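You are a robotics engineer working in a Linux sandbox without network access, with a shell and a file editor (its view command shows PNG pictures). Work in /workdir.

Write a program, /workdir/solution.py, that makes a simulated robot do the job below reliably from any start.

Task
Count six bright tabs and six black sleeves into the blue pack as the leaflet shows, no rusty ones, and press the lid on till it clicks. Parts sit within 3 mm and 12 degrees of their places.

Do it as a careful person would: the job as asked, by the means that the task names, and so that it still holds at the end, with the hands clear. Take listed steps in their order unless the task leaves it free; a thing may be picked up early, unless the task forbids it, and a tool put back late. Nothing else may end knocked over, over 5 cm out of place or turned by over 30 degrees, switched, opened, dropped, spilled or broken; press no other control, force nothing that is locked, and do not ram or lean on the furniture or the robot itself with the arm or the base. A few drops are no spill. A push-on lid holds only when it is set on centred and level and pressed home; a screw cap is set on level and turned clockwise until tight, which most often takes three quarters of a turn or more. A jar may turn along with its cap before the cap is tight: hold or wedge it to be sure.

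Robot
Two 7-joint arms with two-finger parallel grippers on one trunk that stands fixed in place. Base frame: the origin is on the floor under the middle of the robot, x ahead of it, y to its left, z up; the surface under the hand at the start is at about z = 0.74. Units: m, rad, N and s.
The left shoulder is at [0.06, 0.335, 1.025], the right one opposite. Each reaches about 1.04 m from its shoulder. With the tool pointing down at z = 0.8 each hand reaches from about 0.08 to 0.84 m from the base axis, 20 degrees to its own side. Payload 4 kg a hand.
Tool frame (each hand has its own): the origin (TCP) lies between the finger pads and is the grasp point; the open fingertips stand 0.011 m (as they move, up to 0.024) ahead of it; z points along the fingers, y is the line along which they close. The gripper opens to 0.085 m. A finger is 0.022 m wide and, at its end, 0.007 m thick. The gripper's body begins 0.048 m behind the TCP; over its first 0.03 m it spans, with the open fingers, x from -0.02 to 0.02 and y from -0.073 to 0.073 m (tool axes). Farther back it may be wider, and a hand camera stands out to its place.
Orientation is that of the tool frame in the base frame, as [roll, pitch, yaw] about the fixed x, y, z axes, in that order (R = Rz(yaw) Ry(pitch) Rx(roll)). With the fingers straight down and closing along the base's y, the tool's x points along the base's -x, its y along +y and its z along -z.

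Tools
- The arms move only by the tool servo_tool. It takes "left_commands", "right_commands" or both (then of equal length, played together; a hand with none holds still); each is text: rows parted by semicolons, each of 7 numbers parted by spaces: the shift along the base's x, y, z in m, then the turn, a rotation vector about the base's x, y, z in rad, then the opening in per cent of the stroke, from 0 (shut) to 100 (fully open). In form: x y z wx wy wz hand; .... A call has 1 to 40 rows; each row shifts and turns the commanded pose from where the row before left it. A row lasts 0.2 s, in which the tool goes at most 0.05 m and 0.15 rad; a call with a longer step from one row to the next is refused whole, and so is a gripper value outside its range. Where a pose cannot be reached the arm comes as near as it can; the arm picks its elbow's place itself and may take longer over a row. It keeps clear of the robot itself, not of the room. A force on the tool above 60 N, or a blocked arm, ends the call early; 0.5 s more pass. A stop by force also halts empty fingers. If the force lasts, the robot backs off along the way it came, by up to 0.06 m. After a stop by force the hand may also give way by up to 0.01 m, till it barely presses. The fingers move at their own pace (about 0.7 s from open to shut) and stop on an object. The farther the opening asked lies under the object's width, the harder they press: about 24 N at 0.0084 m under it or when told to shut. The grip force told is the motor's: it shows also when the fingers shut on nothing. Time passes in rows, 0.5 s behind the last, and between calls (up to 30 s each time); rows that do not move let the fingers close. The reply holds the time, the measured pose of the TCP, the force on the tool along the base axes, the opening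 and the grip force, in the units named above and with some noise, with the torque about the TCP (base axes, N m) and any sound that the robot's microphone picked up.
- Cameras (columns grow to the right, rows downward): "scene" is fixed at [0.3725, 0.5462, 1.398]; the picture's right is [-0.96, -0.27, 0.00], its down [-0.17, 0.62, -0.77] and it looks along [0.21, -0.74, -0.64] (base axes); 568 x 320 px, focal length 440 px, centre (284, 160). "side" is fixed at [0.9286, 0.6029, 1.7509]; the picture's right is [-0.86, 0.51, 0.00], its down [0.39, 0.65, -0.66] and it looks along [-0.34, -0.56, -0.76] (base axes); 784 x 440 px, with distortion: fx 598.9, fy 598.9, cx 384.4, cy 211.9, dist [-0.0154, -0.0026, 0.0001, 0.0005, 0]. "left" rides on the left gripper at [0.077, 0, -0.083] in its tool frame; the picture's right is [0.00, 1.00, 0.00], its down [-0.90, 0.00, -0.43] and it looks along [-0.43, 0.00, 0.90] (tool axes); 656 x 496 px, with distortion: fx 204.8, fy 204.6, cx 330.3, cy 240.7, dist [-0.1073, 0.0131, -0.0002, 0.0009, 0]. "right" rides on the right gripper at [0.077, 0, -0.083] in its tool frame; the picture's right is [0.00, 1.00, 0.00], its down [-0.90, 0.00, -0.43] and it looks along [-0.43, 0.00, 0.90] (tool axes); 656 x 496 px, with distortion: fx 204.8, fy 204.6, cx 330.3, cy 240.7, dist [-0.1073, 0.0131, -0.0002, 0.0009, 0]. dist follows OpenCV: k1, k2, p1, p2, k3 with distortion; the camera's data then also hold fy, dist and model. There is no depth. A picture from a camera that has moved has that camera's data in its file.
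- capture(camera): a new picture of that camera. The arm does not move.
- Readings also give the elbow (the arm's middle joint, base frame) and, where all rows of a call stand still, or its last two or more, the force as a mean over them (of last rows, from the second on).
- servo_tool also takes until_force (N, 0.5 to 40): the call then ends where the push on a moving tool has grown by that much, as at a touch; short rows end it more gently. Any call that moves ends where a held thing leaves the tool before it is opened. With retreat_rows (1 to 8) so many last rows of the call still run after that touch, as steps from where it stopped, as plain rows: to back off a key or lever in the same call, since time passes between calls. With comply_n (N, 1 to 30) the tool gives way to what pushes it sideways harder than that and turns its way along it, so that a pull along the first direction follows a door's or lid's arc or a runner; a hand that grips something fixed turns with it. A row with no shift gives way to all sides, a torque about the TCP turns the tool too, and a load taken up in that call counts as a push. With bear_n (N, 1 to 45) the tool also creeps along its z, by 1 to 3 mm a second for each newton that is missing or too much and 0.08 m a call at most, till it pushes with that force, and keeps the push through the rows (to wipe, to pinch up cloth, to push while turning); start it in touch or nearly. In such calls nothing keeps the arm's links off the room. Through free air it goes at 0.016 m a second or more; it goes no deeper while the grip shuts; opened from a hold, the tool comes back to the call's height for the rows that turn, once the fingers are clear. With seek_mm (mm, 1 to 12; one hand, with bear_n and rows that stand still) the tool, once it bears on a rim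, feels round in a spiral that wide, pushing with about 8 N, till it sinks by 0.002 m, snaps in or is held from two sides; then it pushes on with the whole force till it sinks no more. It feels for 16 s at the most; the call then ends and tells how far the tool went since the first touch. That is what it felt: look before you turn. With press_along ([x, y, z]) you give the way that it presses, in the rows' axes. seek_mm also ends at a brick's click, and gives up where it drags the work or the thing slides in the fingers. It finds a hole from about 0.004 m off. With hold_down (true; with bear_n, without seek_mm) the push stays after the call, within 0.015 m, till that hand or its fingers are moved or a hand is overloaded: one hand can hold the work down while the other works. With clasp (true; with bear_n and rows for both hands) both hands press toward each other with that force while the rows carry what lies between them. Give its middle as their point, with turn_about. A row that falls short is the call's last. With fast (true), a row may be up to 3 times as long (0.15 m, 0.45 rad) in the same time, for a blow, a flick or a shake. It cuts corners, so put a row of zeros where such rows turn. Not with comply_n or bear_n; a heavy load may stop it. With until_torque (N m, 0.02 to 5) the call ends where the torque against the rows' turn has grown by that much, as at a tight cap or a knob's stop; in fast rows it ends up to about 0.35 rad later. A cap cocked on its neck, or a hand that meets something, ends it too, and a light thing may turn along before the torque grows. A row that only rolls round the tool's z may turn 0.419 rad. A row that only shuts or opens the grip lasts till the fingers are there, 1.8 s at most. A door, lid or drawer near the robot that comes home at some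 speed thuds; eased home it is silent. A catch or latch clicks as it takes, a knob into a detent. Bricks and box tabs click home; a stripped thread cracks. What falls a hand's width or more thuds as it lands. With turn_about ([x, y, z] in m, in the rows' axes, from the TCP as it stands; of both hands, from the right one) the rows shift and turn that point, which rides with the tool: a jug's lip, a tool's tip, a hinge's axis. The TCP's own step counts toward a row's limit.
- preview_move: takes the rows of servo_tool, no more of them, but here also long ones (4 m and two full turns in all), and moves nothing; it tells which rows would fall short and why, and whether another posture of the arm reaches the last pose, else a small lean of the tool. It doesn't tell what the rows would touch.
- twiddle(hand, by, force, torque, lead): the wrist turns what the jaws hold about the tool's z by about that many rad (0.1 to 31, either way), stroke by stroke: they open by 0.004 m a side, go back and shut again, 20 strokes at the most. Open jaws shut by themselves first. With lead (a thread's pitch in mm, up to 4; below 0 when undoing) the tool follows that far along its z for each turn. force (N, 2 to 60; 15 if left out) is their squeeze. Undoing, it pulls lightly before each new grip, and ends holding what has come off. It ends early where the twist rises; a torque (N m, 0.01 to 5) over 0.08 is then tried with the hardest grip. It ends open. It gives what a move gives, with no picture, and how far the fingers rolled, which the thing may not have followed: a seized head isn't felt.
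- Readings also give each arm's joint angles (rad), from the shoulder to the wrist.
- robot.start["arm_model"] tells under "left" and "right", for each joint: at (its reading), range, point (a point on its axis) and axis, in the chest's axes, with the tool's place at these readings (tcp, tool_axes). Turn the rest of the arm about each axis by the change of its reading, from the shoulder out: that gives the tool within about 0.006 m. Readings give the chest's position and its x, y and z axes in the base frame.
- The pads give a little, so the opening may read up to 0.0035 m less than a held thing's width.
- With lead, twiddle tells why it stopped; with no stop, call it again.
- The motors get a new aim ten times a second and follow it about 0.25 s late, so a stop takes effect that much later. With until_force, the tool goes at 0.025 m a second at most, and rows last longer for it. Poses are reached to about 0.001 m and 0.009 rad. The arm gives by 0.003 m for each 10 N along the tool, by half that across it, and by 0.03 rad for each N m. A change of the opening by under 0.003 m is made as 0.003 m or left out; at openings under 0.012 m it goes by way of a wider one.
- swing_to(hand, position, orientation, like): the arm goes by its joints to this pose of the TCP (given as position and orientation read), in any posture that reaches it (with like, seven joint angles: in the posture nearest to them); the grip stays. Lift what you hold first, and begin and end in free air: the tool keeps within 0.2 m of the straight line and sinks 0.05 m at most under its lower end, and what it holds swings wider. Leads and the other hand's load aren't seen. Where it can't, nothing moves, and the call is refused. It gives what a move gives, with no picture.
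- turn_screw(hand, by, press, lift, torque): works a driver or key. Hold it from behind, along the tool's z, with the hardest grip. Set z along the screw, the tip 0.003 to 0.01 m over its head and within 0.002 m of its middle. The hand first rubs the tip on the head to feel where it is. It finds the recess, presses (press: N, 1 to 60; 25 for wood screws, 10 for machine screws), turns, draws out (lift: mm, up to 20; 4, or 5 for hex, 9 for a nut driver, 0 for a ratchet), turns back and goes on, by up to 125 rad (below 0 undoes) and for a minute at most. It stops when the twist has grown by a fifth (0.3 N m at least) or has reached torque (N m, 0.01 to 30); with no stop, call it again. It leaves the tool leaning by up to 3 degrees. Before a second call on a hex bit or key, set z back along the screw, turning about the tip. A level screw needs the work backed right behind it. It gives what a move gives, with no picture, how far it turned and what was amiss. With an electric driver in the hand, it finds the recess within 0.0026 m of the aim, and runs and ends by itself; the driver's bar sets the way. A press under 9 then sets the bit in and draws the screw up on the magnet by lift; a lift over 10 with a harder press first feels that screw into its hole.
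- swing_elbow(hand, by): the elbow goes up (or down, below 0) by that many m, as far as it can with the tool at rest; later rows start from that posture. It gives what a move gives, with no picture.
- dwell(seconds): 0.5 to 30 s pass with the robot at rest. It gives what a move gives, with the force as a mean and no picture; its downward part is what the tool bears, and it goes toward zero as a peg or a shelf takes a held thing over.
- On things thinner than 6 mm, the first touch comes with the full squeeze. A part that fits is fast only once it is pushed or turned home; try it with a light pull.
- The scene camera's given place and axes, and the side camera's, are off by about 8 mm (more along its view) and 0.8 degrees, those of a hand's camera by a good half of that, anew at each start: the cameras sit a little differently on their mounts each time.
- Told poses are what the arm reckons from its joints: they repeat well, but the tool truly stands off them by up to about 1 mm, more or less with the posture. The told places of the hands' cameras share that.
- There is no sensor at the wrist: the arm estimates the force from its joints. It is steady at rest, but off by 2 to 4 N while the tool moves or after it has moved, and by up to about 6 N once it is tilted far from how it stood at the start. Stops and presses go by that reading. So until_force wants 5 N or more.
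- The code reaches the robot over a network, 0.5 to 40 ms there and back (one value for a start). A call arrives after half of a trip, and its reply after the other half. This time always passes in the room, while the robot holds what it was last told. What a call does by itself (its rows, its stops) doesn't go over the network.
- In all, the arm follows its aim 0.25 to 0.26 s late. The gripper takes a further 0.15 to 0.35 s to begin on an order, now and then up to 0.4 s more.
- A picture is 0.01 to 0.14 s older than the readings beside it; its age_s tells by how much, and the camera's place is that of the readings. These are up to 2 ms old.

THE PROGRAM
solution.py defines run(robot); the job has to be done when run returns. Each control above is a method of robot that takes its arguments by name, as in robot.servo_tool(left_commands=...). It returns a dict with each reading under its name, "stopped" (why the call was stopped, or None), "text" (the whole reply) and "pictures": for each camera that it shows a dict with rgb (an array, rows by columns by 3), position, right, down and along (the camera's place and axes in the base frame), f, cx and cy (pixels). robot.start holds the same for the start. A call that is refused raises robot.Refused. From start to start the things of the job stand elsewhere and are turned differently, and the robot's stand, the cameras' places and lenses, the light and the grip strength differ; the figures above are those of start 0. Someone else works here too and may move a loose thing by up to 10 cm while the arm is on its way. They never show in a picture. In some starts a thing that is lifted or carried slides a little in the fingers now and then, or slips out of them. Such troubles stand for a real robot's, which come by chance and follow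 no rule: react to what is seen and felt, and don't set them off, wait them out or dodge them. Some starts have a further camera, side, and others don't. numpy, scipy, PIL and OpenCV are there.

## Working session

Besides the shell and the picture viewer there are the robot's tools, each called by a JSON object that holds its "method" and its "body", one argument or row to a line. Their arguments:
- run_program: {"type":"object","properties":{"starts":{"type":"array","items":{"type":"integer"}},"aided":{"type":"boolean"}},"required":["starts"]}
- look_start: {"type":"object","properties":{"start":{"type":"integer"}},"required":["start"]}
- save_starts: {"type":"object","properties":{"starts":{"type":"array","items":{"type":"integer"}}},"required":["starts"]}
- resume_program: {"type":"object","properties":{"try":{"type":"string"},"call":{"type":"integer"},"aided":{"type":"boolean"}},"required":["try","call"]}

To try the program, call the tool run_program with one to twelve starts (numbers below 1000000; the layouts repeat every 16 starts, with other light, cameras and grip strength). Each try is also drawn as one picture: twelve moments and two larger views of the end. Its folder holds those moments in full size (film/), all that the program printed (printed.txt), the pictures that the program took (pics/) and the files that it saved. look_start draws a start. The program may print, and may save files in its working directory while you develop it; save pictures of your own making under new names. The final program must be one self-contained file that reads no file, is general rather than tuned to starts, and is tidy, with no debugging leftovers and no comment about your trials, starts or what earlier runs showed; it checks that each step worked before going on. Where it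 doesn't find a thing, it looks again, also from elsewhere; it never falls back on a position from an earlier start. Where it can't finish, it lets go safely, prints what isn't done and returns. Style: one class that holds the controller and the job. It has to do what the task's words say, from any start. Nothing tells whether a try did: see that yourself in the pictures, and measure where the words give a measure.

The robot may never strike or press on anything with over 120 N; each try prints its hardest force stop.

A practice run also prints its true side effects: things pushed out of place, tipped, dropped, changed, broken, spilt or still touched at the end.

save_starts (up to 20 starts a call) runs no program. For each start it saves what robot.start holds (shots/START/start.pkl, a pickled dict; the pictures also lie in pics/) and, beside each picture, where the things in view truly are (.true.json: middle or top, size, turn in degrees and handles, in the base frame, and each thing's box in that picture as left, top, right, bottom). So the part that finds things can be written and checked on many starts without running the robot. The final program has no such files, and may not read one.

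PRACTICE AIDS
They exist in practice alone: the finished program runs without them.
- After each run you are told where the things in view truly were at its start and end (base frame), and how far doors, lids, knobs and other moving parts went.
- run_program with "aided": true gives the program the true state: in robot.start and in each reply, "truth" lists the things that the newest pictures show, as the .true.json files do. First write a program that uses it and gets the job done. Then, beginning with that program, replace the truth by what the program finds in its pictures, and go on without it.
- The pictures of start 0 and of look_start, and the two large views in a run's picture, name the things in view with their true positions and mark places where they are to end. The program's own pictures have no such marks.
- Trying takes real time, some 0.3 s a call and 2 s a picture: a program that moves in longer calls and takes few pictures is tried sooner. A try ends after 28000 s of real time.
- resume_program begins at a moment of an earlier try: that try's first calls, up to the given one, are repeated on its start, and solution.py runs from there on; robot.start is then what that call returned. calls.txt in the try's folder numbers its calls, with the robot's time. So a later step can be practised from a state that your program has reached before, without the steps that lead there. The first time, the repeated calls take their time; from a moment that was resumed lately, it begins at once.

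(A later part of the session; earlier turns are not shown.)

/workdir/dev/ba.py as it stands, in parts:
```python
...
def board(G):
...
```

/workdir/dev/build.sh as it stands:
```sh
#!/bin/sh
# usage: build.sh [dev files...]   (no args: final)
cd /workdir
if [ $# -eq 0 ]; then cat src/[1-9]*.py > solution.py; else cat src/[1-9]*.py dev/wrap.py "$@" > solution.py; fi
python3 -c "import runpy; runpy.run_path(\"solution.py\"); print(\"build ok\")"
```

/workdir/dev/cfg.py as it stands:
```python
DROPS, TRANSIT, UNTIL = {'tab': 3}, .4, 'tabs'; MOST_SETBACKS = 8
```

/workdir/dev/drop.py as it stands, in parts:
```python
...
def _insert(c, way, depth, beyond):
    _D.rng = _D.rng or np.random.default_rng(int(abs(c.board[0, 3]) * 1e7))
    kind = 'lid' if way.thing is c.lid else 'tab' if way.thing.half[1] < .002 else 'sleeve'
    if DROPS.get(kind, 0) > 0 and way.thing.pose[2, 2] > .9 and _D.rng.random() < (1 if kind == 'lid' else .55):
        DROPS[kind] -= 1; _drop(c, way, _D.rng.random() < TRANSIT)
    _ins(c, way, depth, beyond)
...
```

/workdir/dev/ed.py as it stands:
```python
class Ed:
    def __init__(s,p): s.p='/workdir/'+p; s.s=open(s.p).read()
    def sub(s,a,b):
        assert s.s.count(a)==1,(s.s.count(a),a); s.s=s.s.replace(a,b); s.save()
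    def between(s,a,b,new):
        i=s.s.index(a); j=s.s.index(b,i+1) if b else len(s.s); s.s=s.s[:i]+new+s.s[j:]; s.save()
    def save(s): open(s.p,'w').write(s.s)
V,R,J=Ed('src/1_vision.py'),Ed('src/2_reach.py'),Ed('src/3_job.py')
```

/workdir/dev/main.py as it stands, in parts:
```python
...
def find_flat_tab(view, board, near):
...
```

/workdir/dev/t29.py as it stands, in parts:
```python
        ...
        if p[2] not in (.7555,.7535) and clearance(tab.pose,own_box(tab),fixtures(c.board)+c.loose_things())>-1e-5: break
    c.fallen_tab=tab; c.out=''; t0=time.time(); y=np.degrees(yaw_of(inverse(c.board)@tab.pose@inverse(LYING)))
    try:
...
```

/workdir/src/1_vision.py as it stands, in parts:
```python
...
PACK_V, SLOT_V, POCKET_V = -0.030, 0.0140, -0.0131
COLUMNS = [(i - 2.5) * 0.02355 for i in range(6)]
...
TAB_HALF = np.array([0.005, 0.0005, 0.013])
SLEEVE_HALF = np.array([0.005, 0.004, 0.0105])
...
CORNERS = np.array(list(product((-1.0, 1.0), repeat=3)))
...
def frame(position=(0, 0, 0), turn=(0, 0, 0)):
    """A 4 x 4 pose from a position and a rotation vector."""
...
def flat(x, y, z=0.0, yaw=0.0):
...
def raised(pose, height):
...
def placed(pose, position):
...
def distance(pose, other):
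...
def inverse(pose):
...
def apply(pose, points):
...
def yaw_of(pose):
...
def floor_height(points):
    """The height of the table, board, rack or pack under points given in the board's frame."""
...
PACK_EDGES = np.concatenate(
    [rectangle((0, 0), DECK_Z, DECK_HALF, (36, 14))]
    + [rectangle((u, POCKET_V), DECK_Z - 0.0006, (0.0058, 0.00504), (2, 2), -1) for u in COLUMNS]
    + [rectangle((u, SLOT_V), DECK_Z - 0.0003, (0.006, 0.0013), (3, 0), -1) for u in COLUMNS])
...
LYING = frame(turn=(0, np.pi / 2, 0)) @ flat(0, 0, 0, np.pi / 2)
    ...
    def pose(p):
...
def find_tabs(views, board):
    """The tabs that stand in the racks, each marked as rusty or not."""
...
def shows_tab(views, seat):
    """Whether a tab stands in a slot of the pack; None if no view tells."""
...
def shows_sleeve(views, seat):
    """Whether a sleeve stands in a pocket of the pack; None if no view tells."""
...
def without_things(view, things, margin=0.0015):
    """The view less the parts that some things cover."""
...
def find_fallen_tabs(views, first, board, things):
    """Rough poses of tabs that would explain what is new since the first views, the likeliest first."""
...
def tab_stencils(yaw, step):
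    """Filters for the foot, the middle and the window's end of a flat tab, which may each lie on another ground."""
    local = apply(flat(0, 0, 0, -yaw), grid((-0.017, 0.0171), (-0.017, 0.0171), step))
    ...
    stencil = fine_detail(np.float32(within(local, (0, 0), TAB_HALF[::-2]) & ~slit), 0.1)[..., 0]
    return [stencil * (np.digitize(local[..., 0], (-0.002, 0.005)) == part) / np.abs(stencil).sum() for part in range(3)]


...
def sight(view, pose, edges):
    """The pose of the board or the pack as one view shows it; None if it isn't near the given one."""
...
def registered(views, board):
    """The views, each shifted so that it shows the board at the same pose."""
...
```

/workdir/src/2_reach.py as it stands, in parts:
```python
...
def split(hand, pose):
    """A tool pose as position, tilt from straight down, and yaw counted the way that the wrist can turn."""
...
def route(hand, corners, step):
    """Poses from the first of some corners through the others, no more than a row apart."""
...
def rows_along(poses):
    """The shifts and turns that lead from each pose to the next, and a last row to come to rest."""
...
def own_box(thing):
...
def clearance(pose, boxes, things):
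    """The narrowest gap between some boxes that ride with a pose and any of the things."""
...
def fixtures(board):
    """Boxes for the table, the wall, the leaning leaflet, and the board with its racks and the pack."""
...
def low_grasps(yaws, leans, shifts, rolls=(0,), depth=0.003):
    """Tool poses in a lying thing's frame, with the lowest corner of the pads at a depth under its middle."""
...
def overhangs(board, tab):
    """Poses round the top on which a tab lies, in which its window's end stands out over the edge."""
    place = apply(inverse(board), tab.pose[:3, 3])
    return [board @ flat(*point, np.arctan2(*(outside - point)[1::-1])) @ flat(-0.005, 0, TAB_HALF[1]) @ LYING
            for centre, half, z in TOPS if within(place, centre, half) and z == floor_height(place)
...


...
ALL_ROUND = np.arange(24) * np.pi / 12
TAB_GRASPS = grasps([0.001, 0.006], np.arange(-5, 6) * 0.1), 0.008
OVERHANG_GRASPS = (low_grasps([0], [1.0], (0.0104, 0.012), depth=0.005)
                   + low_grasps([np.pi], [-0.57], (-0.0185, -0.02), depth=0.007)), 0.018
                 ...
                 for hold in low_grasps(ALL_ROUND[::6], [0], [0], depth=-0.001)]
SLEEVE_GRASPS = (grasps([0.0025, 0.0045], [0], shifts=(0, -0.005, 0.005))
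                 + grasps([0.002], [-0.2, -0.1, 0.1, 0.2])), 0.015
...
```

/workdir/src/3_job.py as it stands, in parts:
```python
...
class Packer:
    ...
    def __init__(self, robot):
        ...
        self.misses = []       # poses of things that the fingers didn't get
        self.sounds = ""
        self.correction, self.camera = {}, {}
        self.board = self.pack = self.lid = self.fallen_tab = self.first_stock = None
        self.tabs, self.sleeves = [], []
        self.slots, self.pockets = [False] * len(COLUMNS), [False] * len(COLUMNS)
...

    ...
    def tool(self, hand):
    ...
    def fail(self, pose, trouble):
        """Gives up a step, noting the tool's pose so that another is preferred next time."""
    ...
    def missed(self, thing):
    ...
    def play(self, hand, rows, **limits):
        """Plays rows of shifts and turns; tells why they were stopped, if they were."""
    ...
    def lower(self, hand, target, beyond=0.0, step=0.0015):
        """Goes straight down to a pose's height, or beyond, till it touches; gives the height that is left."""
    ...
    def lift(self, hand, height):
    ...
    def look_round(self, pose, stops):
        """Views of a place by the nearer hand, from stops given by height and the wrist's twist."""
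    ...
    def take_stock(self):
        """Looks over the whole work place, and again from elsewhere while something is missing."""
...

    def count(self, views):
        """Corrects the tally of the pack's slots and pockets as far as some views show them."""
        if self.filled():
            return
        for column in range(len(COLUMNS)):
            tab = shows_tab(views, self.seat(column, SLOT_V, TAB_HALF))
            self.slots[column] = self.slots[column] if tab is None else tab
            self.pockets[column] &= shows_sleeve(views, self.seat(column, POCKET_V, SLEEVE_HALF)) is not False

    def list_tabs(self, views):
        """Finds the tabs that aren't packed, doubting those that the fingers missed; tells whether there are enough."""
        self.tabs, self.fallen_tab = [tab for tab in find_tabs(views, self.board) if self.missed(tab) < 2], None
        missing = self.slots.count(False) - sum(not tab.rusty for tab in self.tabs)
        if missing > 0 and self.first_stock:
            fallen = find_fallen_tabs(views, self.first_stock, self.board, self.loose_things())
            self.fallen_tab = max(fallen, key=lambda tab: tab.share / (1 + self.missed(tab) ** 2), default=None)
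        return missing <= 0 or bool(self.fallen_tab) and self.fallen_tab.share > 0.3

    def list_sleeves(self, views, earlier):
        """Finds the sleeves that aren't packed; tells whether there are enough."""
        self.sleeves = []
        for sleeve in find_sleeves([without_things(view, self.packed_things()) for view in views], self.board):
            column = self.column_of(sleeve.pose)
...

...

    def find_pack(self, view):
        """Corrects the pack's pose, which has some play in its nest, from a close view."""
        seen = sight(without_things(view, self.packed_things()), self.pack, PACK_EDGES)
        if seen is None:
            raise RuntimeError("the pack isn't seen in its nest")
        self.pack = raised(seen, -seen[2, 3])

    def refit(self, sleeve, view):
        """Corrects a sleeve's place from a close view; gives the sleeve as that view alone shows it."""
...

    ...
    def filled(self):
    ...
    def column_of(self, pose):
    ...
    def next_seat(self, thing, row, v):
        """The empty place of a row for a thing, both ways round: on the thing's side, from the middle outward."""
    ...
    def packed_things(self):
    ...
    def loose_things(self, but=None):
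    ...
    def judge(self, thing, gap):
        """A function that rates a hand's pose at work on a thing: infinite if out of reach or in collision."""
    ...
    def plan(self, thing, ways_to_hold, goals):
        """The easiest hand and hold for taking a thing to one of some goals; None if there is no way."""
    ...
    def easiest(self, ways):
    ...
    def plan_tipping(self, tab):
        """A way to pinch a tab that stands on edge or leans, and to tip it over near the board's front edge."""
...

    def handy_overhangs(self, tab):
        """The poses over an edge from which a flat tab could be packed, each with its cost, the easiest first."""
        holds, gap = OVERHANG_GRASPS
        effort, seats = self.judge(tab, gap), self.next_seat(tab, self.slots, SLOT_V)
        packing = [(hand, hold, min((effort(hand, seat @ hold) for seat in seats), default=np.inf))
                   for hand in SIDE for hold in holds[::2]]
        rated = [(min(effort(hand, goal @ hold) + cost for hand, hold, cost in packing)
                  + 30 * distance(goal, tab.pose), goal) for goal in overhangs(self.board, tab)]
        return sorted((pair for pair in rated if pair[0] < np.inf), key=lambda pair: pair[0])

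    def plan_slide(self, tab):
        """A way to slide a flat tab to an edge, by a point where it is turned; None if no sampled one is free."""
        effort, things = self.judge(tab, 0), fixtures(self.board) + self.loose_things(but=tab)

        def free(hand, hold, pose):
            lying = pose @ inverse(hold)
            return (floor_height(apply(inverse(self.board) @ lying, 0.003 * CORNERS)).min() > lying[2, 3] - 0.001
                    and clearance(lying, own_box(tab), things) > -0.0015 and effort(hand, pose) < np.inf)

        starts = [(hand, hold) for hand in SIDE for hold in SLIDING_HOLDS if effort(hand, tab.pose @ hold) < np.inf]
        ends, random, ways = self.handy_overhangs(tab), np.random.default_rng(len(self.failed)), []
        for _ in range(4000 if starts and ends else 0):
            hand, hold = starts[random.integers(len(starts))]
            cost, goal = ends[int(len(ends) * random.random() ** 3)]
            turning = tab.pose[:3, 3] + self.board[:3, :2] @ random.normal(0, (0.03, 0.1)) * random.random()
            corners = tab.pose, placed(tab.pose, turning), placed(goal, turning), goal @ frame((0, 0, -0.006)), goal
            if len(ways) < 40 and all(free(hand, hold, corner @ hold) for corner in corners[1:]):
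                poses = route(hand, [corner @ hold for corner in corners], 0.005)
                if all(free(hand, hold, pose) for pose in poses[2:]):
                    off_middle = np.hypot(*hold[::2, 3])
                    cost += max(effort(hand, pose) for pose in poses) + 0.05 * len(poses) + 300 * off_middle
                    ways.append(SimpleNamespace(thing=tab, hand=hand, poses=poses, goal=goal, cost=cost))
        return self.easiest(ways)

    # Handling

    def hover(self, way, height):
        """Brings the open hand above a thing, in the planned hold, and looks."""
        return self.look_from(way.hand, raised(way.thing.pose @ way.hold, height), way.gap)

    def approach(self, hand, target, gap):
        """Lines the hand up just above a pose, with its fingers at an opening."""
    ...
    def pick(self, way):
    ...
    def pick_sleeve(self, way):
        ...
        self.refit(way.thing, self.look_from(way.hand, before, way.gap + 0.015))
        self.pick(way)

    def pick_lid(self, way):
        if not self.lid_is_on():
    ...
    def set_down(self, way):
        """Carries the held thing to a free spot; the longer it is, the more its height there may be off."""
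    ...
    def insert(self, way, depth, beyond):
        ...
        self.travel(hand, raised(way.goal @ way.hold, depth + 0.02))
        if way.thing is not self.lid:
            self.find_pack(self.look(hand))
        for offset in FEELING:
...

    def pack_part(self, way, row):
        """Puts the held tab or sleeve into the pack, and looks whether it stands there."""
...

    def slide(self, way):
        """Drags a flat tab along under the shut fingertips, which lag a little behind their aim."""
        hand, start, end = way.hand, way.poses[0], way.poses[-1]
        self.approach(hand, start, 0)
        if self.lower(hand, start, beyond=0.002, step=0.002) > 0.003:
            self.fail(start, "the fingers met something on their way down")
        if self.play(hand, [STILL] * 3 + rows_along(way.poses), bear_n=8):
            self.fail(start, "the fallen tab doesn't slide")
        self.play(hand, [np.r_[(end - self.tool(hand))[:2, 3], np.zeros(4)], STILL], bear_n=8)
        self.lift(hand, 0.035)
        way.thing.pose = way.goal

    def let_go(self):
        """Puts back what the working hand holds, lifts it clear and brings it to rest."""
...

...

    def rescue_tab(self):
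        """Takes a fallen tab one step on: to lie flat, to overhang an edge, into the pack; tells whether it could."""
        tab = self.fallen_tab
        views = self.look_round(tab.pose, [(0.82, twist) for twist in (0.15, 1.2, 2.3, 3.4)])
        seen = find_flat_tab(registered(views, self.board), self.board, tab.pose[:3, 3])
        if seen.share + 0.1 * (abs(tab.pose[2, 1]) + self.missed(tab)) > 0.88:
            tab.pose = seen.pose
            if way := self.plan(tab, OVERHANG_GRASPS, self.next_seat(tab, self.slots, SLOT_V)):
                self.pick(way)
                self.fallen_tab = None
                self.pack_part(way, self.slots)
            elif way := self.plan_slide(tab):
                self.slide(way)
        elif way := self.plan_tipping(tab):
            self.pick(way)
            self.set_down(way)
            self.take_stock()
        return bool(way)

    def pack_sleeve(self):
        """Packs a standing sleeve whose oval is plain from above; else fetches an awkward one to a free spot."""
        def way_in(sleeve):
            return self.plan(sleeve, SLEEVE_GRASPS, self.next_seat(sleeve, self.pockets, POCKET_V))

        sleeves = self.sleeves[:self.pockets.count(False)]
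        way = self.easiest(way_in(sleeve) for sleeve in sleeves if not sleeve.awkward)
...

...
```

```bash
cd /workdir && cat > /tmp/e4.py <<'EOF'
exec(open('/workdir/dev/ed.py').read())
V.sub('''    return [stencil * (np.digitize(local[..., 0], (-0.002, 0.005)) == part) / np.abs(stencil).sum() for part in range(3)]
''','''    parts = np.digitize(local[..., 0], (-0.002, 0.005))
    return [stencil * (parts == part) / np.abs(stencil).sum() for part in range(3)]
''')
R.sub('@ flat(-0.005, 0, TAB_HALF[1]) @ LYING','@ flat(-0.0035, 0, TAB_HALF[1]) @ LYING')
R.between('OVERHANG_GRASPS =','SLEEVE_GRASPS =','''OVERHANG_GRASPS = (low_grasps([0], [1.0], (0.0095, 0.011), depth=0.005)
                   + low_grasps([np.pi], [-0.57], (-0.0162, -0.0177), depth=0.007)), 0.016
SLIDING_HOLDS = [frame((across, 0, along)) @ hold for across in (0, -0.005, 0.005) for along in (0, -0.008, 0.008)
                 for hold in low_grasps(ALL_ROUND[::6], [0], [0], depth=-0.001)], 0.005
''')
J.sub('''        self.board = self.pack = self.lid = self.fallen_tab = self.first_stock = None
''','''        self.board = self.pack = self.lid = self.fallen_tab = self.last_tab = self.first_stock = None
''')
J.sub('''        self.sounds = ""
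        self.correction''','''        self.sounds, self.random = "", np.random.default_rng(0)
        self.correction''')
J.between('    def count(self','    def list_sleeves','''    def count(self, views):
        """Strikes from the tally the packed parts that some views show to be missing."""
        if not self.filled():
            for column in range(len(COLUMNS)):
                self.slots[column] &= shows_tab(views, self.seat(column, SLOT_V, TAB_HALF)) is not False
                self.pockets[column] &= shows_sleeve(views, self.seat(column, POCKET_V, SLEEVE_HALF)) is not False

    def list_tabs(self, views):
        """Finds the tabs that aren't packed, doubting those that the fingers missed; tells whether there are enough.

        A lost tab that doesn't show is sought where the last one was picked up.
        """
        self.tabs, self.fallen_tab = [tab for tab in find_tabs(views, self.board) if self.missed(tab) < 2], None
        missing = self.slots.count(False) - sum(not tab.rusty for tab in self.tabs)
        if missing > 0 and self.last_tab:
            fallen = find_fallen_tabs(views, self.first_stock, self.board, self.loose_things())
            fallen.append(SimpleNamespace(pose=self.last_tab.pose, half=TAB_HALF, share=0.25))
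            self.fallen_tab = max(fallen, key=lambda tab: tab.share / (1 + self.missed(tab) ** 2))
            return self.fallen_tab.share > 0.3
        return missing <= 0

''')
J.between('    def find_pack','    def refit','''    def find_pack(self, view):
        """Corrects the pack's pose, which has some play in its nest, from a close view."""
        seen = sight(without_things(view, self.packed_things()), self.pack, PACK_EDGES)
        if seen is None:
            self.fail(self.tool(self.working), "the pack isn't seen in its nest")
        self.pack = raised(seen, -seen[2, 3])

''')
J.between('    def handy_overhangs','    # Handling','''    def handy_overhangs(self, tab):
        """The poses over an edge from which a flat tab could be packed, with their costs, the easiest first."""
        holds, gap = OVERHANG_GRASPS
        effort, seats = self.judge(tab, gap), self.next_seat(tab, self.slots, SLOT_V)
        packing = [(hand, hold, min((effort(hand, seat @ hold) for seat in seats), default=np.inf))
                   for hand in SIDE for hold in holds[::2]]
        rated = [(min(effort(hand, goal @ hold) + cost for hand, hold, cost in packing) + 30 * distance(goal, tab.pose)
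                  + abs(yaw_of(goal @ inverse(tab.pose))), goal) for goal in overhangs(self.board, tab)]
        return sorted((pair for pair in rated if pair[0] < np.inf), key=lambda pair: pair[0])

    def plan_slide(self, tab):
        """A way to slide a flat tab to an edge, by a point where it is turned; None if no sampled one is free.

        The fingers turn farther than the tab has to, since it slips under them.
        """
        holds, gap = SLIDING_HOLDS
        effort, things = self.judge(tab, gap), fixtures(self.board) + self.loose_things(but=tab)

        def free(hand, hold, pose):
            lying = pose @ inverse(hold)
            return (floor_height(apply(inverse(self.board) @ lying, 0.002 * CORNERS)).min() > lying[2, 3] - 0.001
                    and clearance(lying, own_box(tab), things) > -0.0015 and effort(hand, pose) < np.inf)

        starts = [(hand, hold) for hand in SIDE for hold in holds if effort(hand, tab.pose @ hold) < np.inf]
        ends, random, ways = self.handy_overhangs(tab), self.random, []
        for _ in range(4000 if starts and ends else 0):
            hand, hold = starts[random.integers(len(starts))]
            cost, goal = ends[int(len(ends) * random.random() ** 3)]
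            turning = tab.pose[:3, 3] + self.board[:3, :2] @ random.normal(0, (0.03, 0.1)) * random.random() ** 2
            swung = flat(0, 0, 0, np.clip(1.4 * yaw_of(goal @ inverse(tab.pose)), -3, 3)) @ tab.pose
            stops = turning, apply(goal, (0, 0, -0.004)), goal[:3, 3]
            corners = [pose @ hold for pose in (tab.pose, placed(tab.pose, turning), *(placed(swung, p) for p in stops))]
            short_way = abs(split(hand, corners[-1])[6] - split(hand, corners[0])[6]) < np.pi
            if len(ways) < 60 and short_way and all(free(hand, hold, corner) for corner in corners[1:]):
                poses = route(hand, corners, 0.004)
                if all(free(hand, hold, pose) for pose in poses[2:]):
                    off_middle = np.hypot(*hold[::2, 3])
                    cost += max(effort(hand, pose) for pose in poses) + 0.05 * len(poses) + 300 * off_middle
                    ways.append(SimpleNamespace(thing=tab, hand=hand, gap=gap, poses=poses, goal=goal, cost=cost))
        return self.easiest(ways)

''')
J.sub('''        if way.thing is not self.lid:
            self.find_pack''','''        if way.thing is not self.lid and self.tool(hand)[2, 2] < -0.7:
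            self.find_pack''')
J.between('    def slide(self','    def let_go','''    def slide(self, way):
        """Drags a flat tab along under the fingertips, as far as they go without catching."""
        hand, start = way.hand, way.poses[0]
        self.approach(hand, start, way.gap)
        if self.lower(hand, start, beyond=0.0015) > 0.003:
            self.fail(start, "the fingers met something on their way down")
        self.play(hand, rows_along(way.poses), until_force=8)
        way.thing.pose = placed(way.goal, way.goal[:3, 3] + (self.tool(hand) - way.poses[-1])[:3, 3])
        self.lift(hand, 0.035)

''')
J.sub('''        self.pick(way)
        self.tabs = [other for other in self.tabs if other is not tab]
''','''        self.pick(way)
        self.tabs, self.last_tab = [other for other in self.tabs if other is not tab], tab
''')
J.between('    def rescue_tab','    def pack_sleeve','''    def rescue_tab(self):
        """Takes a fallen tab one step on: to lie flat, to overhang an edge, into the pack; tells whether it could."""
        tab, column = self.fallen_tab, self.column_of(self.fallen_tab.pose)
        seat = self.seat(column, SLOT_V, TAB_HALF)
        views = registered(self.look_round(tab.pose, [(0.82, twist) for twist in (0.15, 1.2, 2.3, 3.4)]), self.board)
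        if seen := find_flat_tab(views, self.board, tab.pose[:3, 3]):
            tab.pose, tab.share = seen.pose, 0
            if way := self.plan(tab, OVERHANG_GRASPS, self.next_seat(tab, self.slots, SLOT_V)):
                self.pick(way)
                self.fallen_tab, self.last_tab = None, tab
                self.pack_part(way, self.slots)
            elif way := self.plan_slide(tab):
                self.slide(way)
        elif not tab.share:
            raise RuntimeError("the fallen tab isn't where it was")
        elif not self.slots[column] and distance(tab.pose, seat) < 0.015 and shows_tab(views, seat):
            self.fallen_tab, self.slots[column] = None, True
            return True
        elif way := self.plan_tipping(tab):
            self.pick(way)
            self.set_down(way)
            self.take_stock()
        return bool(way)

''')
EOF
python3 /tmp/e4.py; echo "DROPS, TRANSIT, UNTIL = {'tab': 2}, .35, 'tabs'; MOST_SETBACKS = 6" > dev/cfg.py
sed -i 's/if DROPS.get(kind, 0) > 0 and/if DROPS.get(kind, 0) > 0 and not c.fallen_tab and/' dev/drop.py
sh dev/build.sh dev/main.py dev/drop.py dev/cfg.py; sed -i 's/    c.fallen_tab=tab; c.out/    tab.share=1; c.fallen_tab=tab; c.out/' dev/t29.py; timeout 550 python3 dev/t29.py | cut -c1-130 | tail -12
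```

```text
build ok
t4 001110 [-149.  -39.  760.] 26  slidel16[-118.  -35.  760.] Tr33/57:11.6 2 s
t4 111111 [-222.   -4.  760.] 46  slidel35[-252.  -23.  760.] Tl33/57:11.2 3 s
t5 011000 [-43. -26. 762.] -121  slidel24[-71. -47. 762.] Tl57/33:9.4 2 s
t5 111100 [197.   7. 760.] -99  slider23[239. -46. 760.] Tl57/33:10.1 4 s
t5 111000 [-130.  -44.  760.] 102  slidel24[-118.  -46.  760.] Tr33/57:12.0 3 s
t7 001100 [-36. -14. 762.] -10  slider29[ -8. -51. 762.] Tr57/33:14.2 3 s
t7 001100 [-223.    3.  760.] -87  slidel21[-247.  -47.  760.] Tr33/57:11.2 3 s
t7 011111 [-243.   -5.  760.] -180  slidel8[-252.   -1.  760.] Tl33/57:11.9 2 s
t8 001111 [ -9. -21. 762.] 77  slider43[ 71. -47. 762.] Tr57/33:9.5 4 s
t8 001100 [-223.  -18.  760.] 54  slidel34[-252.   -4.  760.] Tl33/57:11.4 4 s
t8 001000 [-141.  -29.  760.] 83  slidel27[-118.  -31.  760.] Tr33/57:9.5 3 s
1 30
```

{"method": "run_program", "body": {
  "starts": [48,51,1,2,4,7,6,9,13],
  "aided": true
}}

```text
start 48: the program ran to its end; ended at 795 s after 471 calls; force stops 0; side effects: none; picture: runs/024_start48/film.png
truly, at the start (base frame, m): black plastic sleeve middle [0.746, 0.126, 0.759], turned 126.0 degrees; black plastic sleeve middle [0.511, -0.006, 0.75], turned -22.0 degrees; black plastic sleeve middle [0.579, 0.15, 0.759], turned -87.0 degrees; black plastic sleeve middle [0.761, -0.034, 0.75], turned -63.0 degrees; bright steel tab middle [0.592, -0.247, 0.764], turned -93.0 degrees; bright steel tab middle [0.59, -0.283, 0.764], turned -93.0 degrees; black plastic sleeve middle [0.56, -0.292, 0.759], turned -106.0 degrees; black plastic sleeve middle [0.524, -0.158, 0.759], turned -37.0 degrees; bright steel tab middle [0.639, -0.304, 0.764], turned -93.0 degrees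; clear pack lid middle [0.715, -0.154, 0.765], turned -112.0 degrees; blue pack middle [0.607, -0.08, 0.755], turned -93.0 degrees; counting work board middle [0.637, -0.082, 0.75], turned -93.0 degrees; rusty reject tab middle [0.643, -0.232, 0.764], turned -93.0 degrees; counted pack leaflet middle [0.887, -0.064, 0.873], turned -93.0 degrees
truly, at the end (base frame, m): bright steel tab middle [0.623, -0.045, 0.765], turned -93.0 degrees; black plastic sleeve middle [0.746, 0.126, 0.759], turned 126.0 degrees; bright steel tab middle [0.622, -0.069, 0.765], turned -93.0 degrees; black plastic sleeve middle [0.511, -0.006, 0.75], turned -22.0 degrees; bright steel tab middle [0.625, -0.022, 0.765], turned -94.0 degrees; black plastic sleeve middle [0.579, 0.15, 0.759], turned -87.0 degrees; black plastic sleeve middle [0.761, -0.034, 0.75], turned -63.0 degrees; bright steel tab middle [0.621, -0.093, 0.765], turned -94.0 degrees; bright steel tab middle [0.62, -0.117, 0.765], turned -94.0 degrees; black plastic sleeve middle [0.487, -0.074, 0.75], turned -116.0 degrees; black plastic sleeve middle [0.524, -0.158, 0.759], turned -36.0 degrees; bright steel tab middle [0.635, -0.233, 0.765], turned 165.0 degrees; clear pack lid middle [0.425, 0.081, 0.756], turned -93.0 degrees; rusty reject tab middle [0.643, -0.232, 0.764], turned -93.0 degrees; rusty reject tab middle [0.612, 0.087, 0.764], turned -93.0 degrees; blue pack middle [0.607, -0.08, 0.755], turned -94.0 degrees
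Setback: dropped on purpose.
Setback: no bright tab was found within reach.
Setback: no bright tab was found within reach.
Setback: no bright tab was found within reach.
Setback: no bright tab was found within reach.
Setback: no bright tab was found within reach.
Setback: no bright tab was found within reach.
Not done: 1 tabs and 6 sleeves are missing from the pack, and the lid isn't pressed on.
cpu 143

start 51: the program ran to its end; ended at 893 s after 490 calls; force stops 0; side effects: none; picture: runs/024_start51/film.png
truly, at the start (base frame, m): bright steel tab middle [0.587, 0.246, 0.764], turned -88.0 degrees; black plastic sleeve middle [0.717, 0.15, 0.759], turned 0.0 degrees; black plastic sleeve middle [0.541, 0.19, 0.759], turned 26.0 degrees; bright steel tab middle [0.638, 0.193, 0.764], turned -88.0 degrees; black plastic sleeve middle [0.693, 0.137, 0.759], turned -17.0 degrees; black plastic sleeve middle [0.666, 0.183, 0.759], turned -100.0 degrees; bright steel tab middle [0.598, -0.16, 0.764], turned -88.0 degrees; bright steel tab middle [0.599, -0.196, 0.764], turned -88.0 degrees; black plastic sleeve middle [0.693, -0.245, 0.759], turned 47.0 degrees; black plastic sleeve middle [0.541, -0.211, 0.759], turned -29.0 degrees; bright steel tab middle [0.649, -0.213, 0.764], turned -88.0 degrees; clear pack lid middle [0.739, -0.085, 0.765], turned 84.0 degrees; rusty reject tab middle [0.589, 0.174, 0.764], turned -88.0 degrees; rusty reject tab middle [0.647, -0.141, 0.764], turned -88.0 degrees; blue pack middle [0.598, 0.007, 0.755], turned -88.0 degrees; counting work board middle [0.628, 0.008, 0.75], turned -88.0 degrees
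truly, at the end (base frame, m): bright steel tab middle [0.552, 0.2, 0.749], turned -87.0 degrees; black plastic sleeve middle [0.717, 0.15, 0.759], turned 0.0 degrees; bright steel tab middle [0.611, 0.018, 0.765], turned -88.0 degrees; black plastic sleeve middle [0.434, -0.048, 0.75], turned 28.0 degrees; bright steel tab middle [0.613, 0.093, 0.761], turned 94.0 degrees; black plastic sleeve middle [0.693, 0.137, 0.759], turned -17.0 degrees; black plastic sleeve middle [0.666, 0.183, 0.759], turned -100.0 degrees; bright steel tab middle [0.613, -0.028, 0.765], turned -88.0 degrees; bright steel tab middle [0.612, -0.005, 0.765], turned -89.0 degrees; black plastic sleeve middle [0.693, -0.245, 0.759], turned 47.0 degrees; black plastic sleeve middle [0.541, -0.211, 0.759], turned -29.0 degrees; bright steel tab middle [0.613, -0.051, 0.765], turned -89.0 degrees; clear pack lid middle [0.739, -0.085, 0.765], turned 84.0 degrees; rusty reject tab middle [0.589, 0.174, 0.764], turned -88.0 degrees; rusty reject tab middle [0.647, -0.141, 0.764], turned -88.0 degrees; blue pack middle [0.598, 0.007, 0.755], turned -88.0 degrees
Setback: dropped on purpose.
Setback: a part slipped from the fingers.
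Setback: the fallen tab isn't where it was.
Setback: the fallen tab isn't where it was.
Setback: the fallen tab isn't where it was.
Setback: the fallen tab isn't where it was.
Setback: the fallen tab isn't where it was.
Not done: 2 tabs and 6 sleeves are missing from the pack, and the lid isn't pressed on.
cpu 193

start 1: the program ran to its end; ended at 948 s after 495 calls; force stops 0; side effects: none; picture: runs/024_start1/film.png
truly, at the start (base frame, m): bright steel tab middle [0.587, 0.211, 0.764], turned -86.0 degrees; black plastic sleeve middle [0.694, 0.15, 0.759], turned 138.0 degrees; black plastic sleeve middle [0.519, 0.13, 0.759], turned 156.0 degrees; bright steel tab middle [0.641, 0.16, 0.764], turned -86.0 degrees; black plastic sleeve middle [0.509, -0.04, 0.75], turned 109.0 degrees; black plastic sleeve middle [0.757, -0.089, 0.75], turned 66.0 degrees; black plastic sleeve middle [0.743, -0.212, 0.759], turned -94.0 degrees; black plastic sleeve middle [0.541, -0.137, 0.759], turned 25.0 degrees; clear pack lid middle [0.713, 0.008, 0.765], turned -84.0 degrees; rusty reject tab middle [0.592, 0.139, 0.764], turned -86.0 degrees; blue pack middle [0.608, -0.027, 0.755], turned -86.0 degrees; counting work board middle [0.637, -0.025, 0.75], turned -86.0 degrees
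truly, at the end (base frame, m): bright steel tab middle [0.621, -0.04, 0.765], turned -86.0 degrees; black plastic sleeve middle [0.694, 0.15, 0.759], turned 138.0 degrees; bright steel tab middle [0.622, -0.063, 0.765], turned -86.0 degrees; black plastic sleeve middle [0.519, 0.13, 0.759], turned 156.0 degrees; bright steel tab middle [0.62, -0.016, 0.765], turned -87.0 degrees; black plastic sleeve middle [0.509, -0.04, 0.75], turned 109.0 degrees; black plastic sleeve middle [0.757, -0.089, 0.75], turned 66.0 degrees; bright steel tab middle [0.624, -0.086, 0.765], turned -87.0 degrees; bright steel tab middle [0.618, 0.007, 0.765], turned -87.0 degrees; black plastic sleeve middle [0.743, -0.212, 0.759], turned -94.0 degrees; black plastic sleeve middle [0.541, -0.137, 0.759], turned 25.0 degrees; bright steel tab middle [0.617, 0.03, 0.765], turned -86.0 degrees; clear pack lid middle [0.713, 0.008, 0.765], turned -84.0 degrees; rusty reject tab middle [0.592, 0.139, 0.764], turned -86.0 degrees; rusty reject tab middle [0.662, -0.173, 0.764], turned -86.0 degrees; blue pack middle [0.607, -0.029, 0.755], turned -86.0 degrees
Setback: dropped on purpose.
Setback: the fallen tab isn't where it was.
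Setback: dropped on purpose.
Done: six tabs and six sleeves are packed, and the lid clicked.
cpu 189

start 2: the program ran to its end; ended at 1164 s after 606 calls; force stops 0; side effects: none; picture: runs/024_start2/film.png
truly, at the start (base frame, m): bright steel tab middle [0.575, 0.194, 0.764], turned -91.0 degrees; black plastic sleeve middle [0.501, -0.038, 0.759], turned 55.0 degrees; black plastic sleeve middle [0.501, 0.131, 0.759], turned 77.0 degrees; bright steel tab middle [0.623, 0.139, 0.764], turned -91.0 degrees; black plastic sleeve middle [0.52, 0.099, 0.759], turned -126.0 degrees; black plastic sleeve middle [0.595, 0.059, 0.759], turned -71.0 degrees; black plastic sleeve middle [0.519, -0.258, 0.759], turned 94.0 degrees; black plastic sleeve middle [0.747, -0.114, 0.75], turned 22.0 degrees; bright steel tab middle [0.615, -0.267, 0.764], turned -91.0 degrees; clear pack lid middle [0.673, -0.006, 0.765], turned 71.0 degrees; blue pack middle [0.575, -0.045, 0.755], turned -91.0 degrees; counting work board middle [0.604, -0.046, 0.75], turned -91.0 degrees
truly, at the end (base frame, m): bright steel tab middle [0.503, -0.151, 0.749], turned -57.0 degrees; black plastic sleeve middle [0.501, -0.038, 0.759], turned 55.0 degrees; bright steel tab middle [0.59, -0.009, 0.765], turned -91.0 degrees; black plastic sleeve middle [0.501, 0.131, 0.759], turned 77.0 degrees; bright steel tab middle [0.59, -0.032, 0.765], turned -91.0 degrees; black plastic sleeve middle [0.52, 0.099, 0.759], turned -126.0 degrees; black plastic sleeve middle [0.595, 0.059, 0.759], turned -71.0 degrees; bright steel tab middle [0.588, -0.055, 0.765], turned -91.0 degrees; bright steel tab middle [0.588, -0.079, 0.765], turned 89.0 degrees; black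 plastic sleeve middle [0.519, -0.258, 0.759], turned 94.0 degrees; black plastic sleeve middle [0.747, -0.114, 0.75], turned 22.0 degrees; bright steel tab middle [0.59, 0.015, 0.765], turned -91.0 degrees; clear pack lid middle [0.673, -0.006, 0.765], turned 71.0 degrees; rusty reject tab middle [0.616, -0.195, 0.764], turned -91.0 degrees; rusty reject tab middle [0.588, -0.102, 0.765], turned -90.0 degrees; blue pack middle [0.575, -0.044, 0.755], turned -91.0 degrees
Setback: dropped on purpose.
Setback: the fallen tab isn't where it was.
Setback: the fallen tab isn't where it was.
Setback: dropped on purpose.
Setback: the fallen tab isn't where it was.
Done: six tabs and six sleeves are packed, and the lid clicked.
cpu 247

start 4: the program ran to its end; ended at 863 s after 481 calls; force stops 0; side effects: none; picture: runs/024_start4/film.png
truly, at the start (base frame, m): bright steel tab middle [0.686, 0.121, 0.764], turned -97.0 degrees; black plastic sleeve middle [0.781, 0.182, 0.75], turned -172.0 degrees; bright steel tab middle [0.673, 0.013, 0.764], turned -97.0 degrees; black plastic sleeve middle [0.835, 0.04, 0.744], turned 83.0 degrees; bright steel tab middle [0.729, 0.061, 0.764], turned -97.0 degrees; black plastic sleeve middle [0.606, -0.131, 0.759], turned -149.0 degrees; black plastic sleeve middle [0.617, -0.217, 0.759], turned -86.0 degrees; bright steel tab middle [0.639, -0.283, 0.764], turned -97.0 degrees; bright steel tab middle [0.635, -0.318, 0.764], turned -97.0 degrees; black plastic sleeve middle [0.623, -0.06, 0.759], turned -27.0 degrees; black plastic sleeve middle [0.708, -0.021, 0.759], turned -9.0 degrees; bright steel tab middle [0.683, -0.342, 0.764], turned -97.0 degrees; clear pack lid middle [0.767,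 -0.228, 0.765], turned -108.0 degrees; rusty reject tab middle [0.678, 0.049, 0.764], turned -97.0 degrees; rusty reject tab middle [0.691, -0.27, 0.764], turned -97.0 degrees; blue pack middle [0.663, -0.117, 0.755], turned -97.0 degrees
truly, at the end (base frame, m): bright steel tab middle [0.682, -0.083, 0.765], turned -97.0 degrees; black plastic sleeve middle [0.781, 0.182, 0.75], turned -172.0 degrees; bright steel tab middle [0.678, -0.107, 0.765], turned -96.0 degrees; black plastic sleeve middle [0.835, 0.04, 0.744], turned 83.0 degrees; bright steel tab middle [0.684, -0.06, 0.765], turned -96.0 degrees; black plastic sleeve middle [0.606, -0.131, 0.759], turned -149.0 degrees; black plastic sleeve middle [0.545, -0.104, 0.75], turned -98.0 degrees; bright steel tab middle [0.673, -0.203, 0.755], turned -97.0 degrees; bright steel tab middle [0.676, -0.131, 0.765], turned -96.0 degrees; black plastic sleeve middle [0.623, -0.06, 0.759], turned -27.0 degrees; black plastic sleeve middle [0.708, -0.021, 0.759], turned -9.0 degrees; bright steel tab middle [0.673, -0.153, 0.765], turned -96.0 degrees; clear pack lid middle [0.485, 0.004, 0.756], turned -96.0 degrees; rusty reject tab middle [0.691, -0.27, 0.764], turned -97.0 degrees; blue pack middle [0.663, -0.117, 0.755], turned -96.0 degrees; counting work board middle [0.693, -0.121, 0.75], turned -97.0 degrees
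Setback: dropped on purpose.
Setback: dropped on purpose.
Setback: no bright tab was found within reach.
Setback: no bright tab was found within reach.
Setback: no bright tab was found within reach.
Setback: no bright tab was found within reach.
Setback: no bright tab was found within reach.
Not done: 1 tabs and 6 sleeves are missing from the pack, and the lid isn't pressed on.
cpu 205

start 7: the program ran to its end; ended at 977 s after 511 calls; force stops 0; side effects: none; picture: runs/024_start7/film.png
truly, at the start (base frame, m): bright steel tab middle [0.625, 0.154, 0.764], turned -87.0 degrees; black plastic sleeve middle [0.716, -0.181, 0.759], turned 138.0 degrees; bright steel tab middle [0.63, 0.046, 0.764], turned -87.0 degrees; black plastic sleeve middle [0.581, 0.122, 0.759], turned -34.0 degrees; bright steel tab middle [0.677, 0.103, 0.764], turned -87.0 degrees; black plastic sleeve middle [0.619, 0.21, 0.75], turned 179.0 degrees; black plastic sleeve middle [0.796, -0.226, 0.75], turned -82.0 degrees; bright steel tab middle [0.644, -0.251, 0.764], turned -87.0 degrees; bright steel tab middle [0.646, -0.287, 0.764], turned -87.0 degrees; black plastic sleeve middle [0.545, -0.014, 0.744], turned 93.0 degrees; black plastic sleeve middle [0.583, -0.322, 0.759], turned 17.0 degrees; bright steel tab middle [0.696, -0.303, 0.764], turned -87.0 degrees; clear pack lid middle [0.756, -0.059, 0.765], turned -106.0 degrees; rusty reject tab middle [0.693, -0.231, 0.764], turned -87.0 degrees; rusty reject tab middle [0.628, 0.082, 0.764], turned -87.0 degrees; blue pack middle [0.641, -0.084, 0.755], turned -87.0 degrees
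truly, at the end (base frame, m): bright steel tab middle [0.625, 0.154, 0.764], turned -87.0 degrees; black plastic sleeve middle [0.716, -0.181, 0.759], turned 138.0 degrees; bright steel tab middle [0.63, 0.046, 0.764], turned -87.0 degrees; black plastic sleeve middle [0.581, 0.122, 0.759], turned -34.0 degrees; bright steel tab middle [0.677, 0.103, 0.764], turned -87.0 degrees; black plastic sleeve middle [0.619, 0.21, 0.75], turned 179.0 degrees; black plastic sleeve middle [0.796, -0.226, 0.75], turned -82.0 degrees; bright steel tab middle [0.571, -0.176, 0.749], turned 92.0 degrees; bright steel tab middle [0.646, -0.287, 0.764], turned -87.0 degrees; black plastic sleeve middle [0.545, -0.014, 0.744], turned 93.0 degrees; black plastic sleeve middle [0.583, -0.322, 0.759], turned 17.0 degrees; bright steel tab middle [0.696, -0.303, 0.764], turned -87.0 degrees; clear pack lid middle [0.756, -0.059, 0.765], turned -106.0 degrees; rusty reject tab middle [0.628, 0.082, 0.764], turned -87.0 degrees; rusty reject tab middle [0.693, -0.231, 0.764], turned -87.0 degrees; blue pack middle [0.641, -0.084, 0.755], turned -87.0 degrees
Setback: dropped on purpose.
Setback: the left arm fell short.
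Setback: the left arm fell short.
Setback: the left arm fell short.
Setback: the fallen tab isn't where it was.
Setback: the fallen tab isn't where it was.
Setback: the fallen tab isn't where it was.
Not done: 6 tabs and 6 sleeves are missing from the pack, and the lid isn't pressed on.
cpu 260

start 6: the program ran to its end; ended at 1445 s after 654 calls; force stops 1, the hardest at 60 N; side effects: none; picture: runs/024_start6/film.png
truly, at the start (base frame, m): bright steel tab middle [0.621, 0.12, 0.764], turned -93.0 degrees; black plastic sleeve middle [0.781, -0.176, 0.75], turned 78.0 degrees; black plastic sleeve middle [0.559, 0.021, 0.759], turned 125.0 degrees; bright steel tab middle [0.668, 0.063, 0.764], turned -93.0 degrees; black plastic sleeve middle [0.733, 0.104, 0.759], turned -19.0 degrees; black plastic sleeve middle [0.577, 0.044, 0.759], turned -38.0 degrees; black plastic sleeve middle [0.622, -0.024, 0.759], turned 89.0 degrees; black plastic sleeve middle [0.547, -0.049, 0.759], turned -173.0 degrees; bright steel tab middle [0.644, -0.342, 0.764], turned -93.0 degrees; clear pack lid middle [0.745, -0.058, 0.765], turned -87.0 degrees; blue pack middle [0.612, -0.119, 0.755], turned -93.0 degrees; counting work board middle [0.642, -0.12, 0.75], turned -93.0 degrees
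truly, at the end (base frame, m): bright steel tab middle [0.626, -0.108, 0.765], turned -94.0 degrees; black plastic sleeve middle [0.781, -0.176, 0.75], turned 78.0 degrees; bright steel tab middle [0.629, -0.061, 0.765], turned -94.0 degrees; black plastic sleeve middle [0.559, 0.021, 0.759], turned 125.0 degrees; bright steel tab middle [0.627, -0.085, 0.765], turned 87.0 degrees; black plastic sleeve middle [0.733, 0.104, 0.759], turned -19.0 degrees; black plastic sleeve middle [0.577, 0.044, 0.759], turned -38.0 degrees; bright steel tab middle [0.624, -0.132, 0.765], turned 87.0 degrees; bright steel tab middle [0.623, -0.155, 0.765], turned -94.0 degrees; black plastic sleeve middle [0.622, -0.024, 0.759], turned 89.0 degrees; black plastic sleeve middle [0.547, -0.049, 0.759], turned -173.0 degrees; bright steel tab middle [0.622, -0.178, 0.765], turned -93.0 degrees; clear pack lid middle [0.745, -0.058, 0.765], turned -87.0 degrees; rusty reject tab middle [0.648, -0.27, 0.764], turned -93.0 degrees; blue pack middle [0.611, -0.119, 0.755], turned -94.0 degrees; counting work board middle [0.642, -0.12, 0.75], turned -93.0 degrees
Setback: dropped on purpose.
Setback: the fallen tab isn't where it was.
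Setback: dropped on purpose.
Setback: the fallen tab isn't where it was.
Done: six tabs and six sleeves are packed, and the lid clicked.
cpu 369

start 9: the program ran to its end; ended at 1318 s after 602 calls; force stops 0; side effects: none; picture: runs/024_start9/film.png
truly, at the start (base frame, m): bright steel tab middle [0.674, 0.107, 0.764], turned -94.0 degrees; black plastic sleeve middle [0.641, -0.23, 0.759], turned 29.0 degrees; black plastic sleeve middle [0.52, -0.177, 0.75], turned -2.0 degrees; bright steel tab middle [0.72, 0.05, 0.764], turned -94.0 degrees; black plastic sleeve middle [0.748, 0.049, 0.759], turned -13.0 degrees; black plastic sleeve middle [0.742, -0.261, 0.759], turned 34.0 degrees; black plastic sleeve middle [0.603, -0.085, 0.759], turned -84.0 degrees; black plastic sleeve middle [0.572, -0.122, 0.744], turned 76.0 degrees; clear pack lid middle [0.756, -0.107, 0.765], turned -82.0 degrees; rusty reject tab middle [0.669, 0.036, 0.764], turned -94.0 degrees; blue pack middle [0.663, -0.131, 0.755], turned -94.0 degrees; counting work board middle [0.693, -0.133, 0.75], turned -94.0 degrees
truly, at the end (base frame, m): bright steel tab middle [0.679, -0.096, 0.765], turned -94.0 degrees; black plastic sleeve middle [0.505, -0.019, 0.75], turned 32.0 degrees; bright steel tab middle [0.677, -0.12, 0.765], turned -94.0 degrees; black plastic sleeve middle [0.52, -0.177, 0.75], turned -2.0 degrees; bright steel tab middle [0.681, -0.073, 0.765], turned -94.0 degrees; black plastic sleeve middle [0.748, 0.049, 0.759], turned -13.0 degrees; black plastic sleeve middle [0.742, -0.261, 0.759], turned 34.0 degrees; bright steel tab middle [0.58, -0.228, 0.749], turned 86.0 degrees; bright steel tab middle [0.675, -0.144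, 0.765], turned -94.0 degrees; black plastic sleeve middle [0.603, -0.085, 0.759], turned -84.0 degrees; black plastic sleeve middle [0.572, -0.122, 0.744], turned 76.0 degrees; bright steel tab middle [0.674, -0.168, 0.765], turned -94.0 degrees; clear pack lid middle [0.756, -0.107, 0.765], turned -82.0 degrees; rusty reject tab middle [0.697, -0.283, 0.764], turned -94.0 degrees; blue pack middle [0.663, -0.131, 0.755], turned -94.0 degrees; counting work board middle [0.693, -0.133, 0.75], turned -94.0 degrees
Setback: dropped on purpose.
Setback: the fallen tab isn't where it was.
Setback: the fingers found nothing.
Setback: the fallen tab isn't where it was.
Setback: the fingers found nothing.
Setback: the left arm fell short.
Setback: the left arm fell short.
Not done: 1 tabs and 6 sleeves are missing from the pack, and the lid isn't pressed on.
cpu 369

start 13: the program ran to its end; ended at 551 s after 335 calls; force stops 0; side effects: none; picture: runs/024_start13/film.png
truly, at the start (base frame, m): bright steel tab middle [0.605, 0.232, 0.764], turned -84.0 degrees; black plastic sleeve middle [0.754, 0.088, 0.759], turned 129.0 degrees; bright steel tab middle [0.617, 0.125, 0.764], turned -84.0 degrees; black plastic sleeve middle [0.518, 0.024, 0.75], turned -90.0 degrees; bright steel tab middle [0.661, 0.184, 0.764], turned -84.0 degrees; black plastic sleeve middle [0.591, 0.09, 0.759], turned -39.0 degrees; black plastic sleeve middle [0.781, -0.238, 0.759], turned -12.0 degrees; bright steel tab middle [0.655, -0.207, 0.764], turned -84.0 degrees; black plastic sleeve middle [0.616, -0.206, 0.759], turned 94.0 degrees; black plastic sleeve middle [0.563, -0.173, 0.75], turned -64.0 degrees; bright steel tab middle [0.707, -0.219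, 0.764], turned -84.0 degrees; clear pack lid middle [0.773, -0.097, 0.765], turned -105.0 degrees; rusty reject tab middle [0.613, 0.161, 0.764], turned -84.0 degrees; rusty reject tab middle [0.699, -0.148, 0.764], turned -84.0 degrees; blue pack middle [0.637, -0.005, 0.755], turned -84.0 degrees; counting work board middle [0.667, -0.001, 0.75], turned -84.0 degrees
truly, at the end (base frame, m): bright steel tab middle [0.645, 0.057, 0.765], turned -83.0 degrees; black plastic sleeve middle [0.754, 0.088, 0.759], turned 129.0 degrees; bright steel tab middle [0.651, 0.01, 0.765], turned -83.0 degrees; black plastic sleeve middle [0.518, 0.024, 0.75], turned -90.0 degrees; bright steel tab middle [0.648, 0.033, 0.765], turned -83.0 degrees; black plastic sleeve middle [0.591, 0.09, 0.759], turned -38.0 degrees; black plastic sleeve middle [0.781, -0.238, 0.759], turned -12.0 degrees; bright steel tab middle [0.656, -0.037, 0.765], turned -83.0 degrees; bright steel tab middle [0.653, -0.014, 0.765], turned -84.0 degrees; black plastic sleeve middle [0.616, -0.206, 0.759], turned 94.0 degrees; black plastic sleeve middle [0.563, -0.173, 0.75], turned -64.0 degrees; bright steel tab middle [0.659, -0.06, 0.765], turned -83.0 degrees; clear pack lid middle [0.773, -0.097, 0.765], turned -105.0 degrees; rusty reject tab middle [0.613, 0.161, 0.764], turned -84.0 degrees; rusty reject tab middle [0.699, -0.148, 0.764], turned -84.0 degrees; blue pack middle [0.638, -0.004, 0.755], turned -83.0 degrees
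Setback: dropped on purpose.
Setback: dropped on purpose.
Setback: the fingers met something on their way down.
Done: six tabs and six sleeves are packed, and the lid clicked.
cpu 75
```

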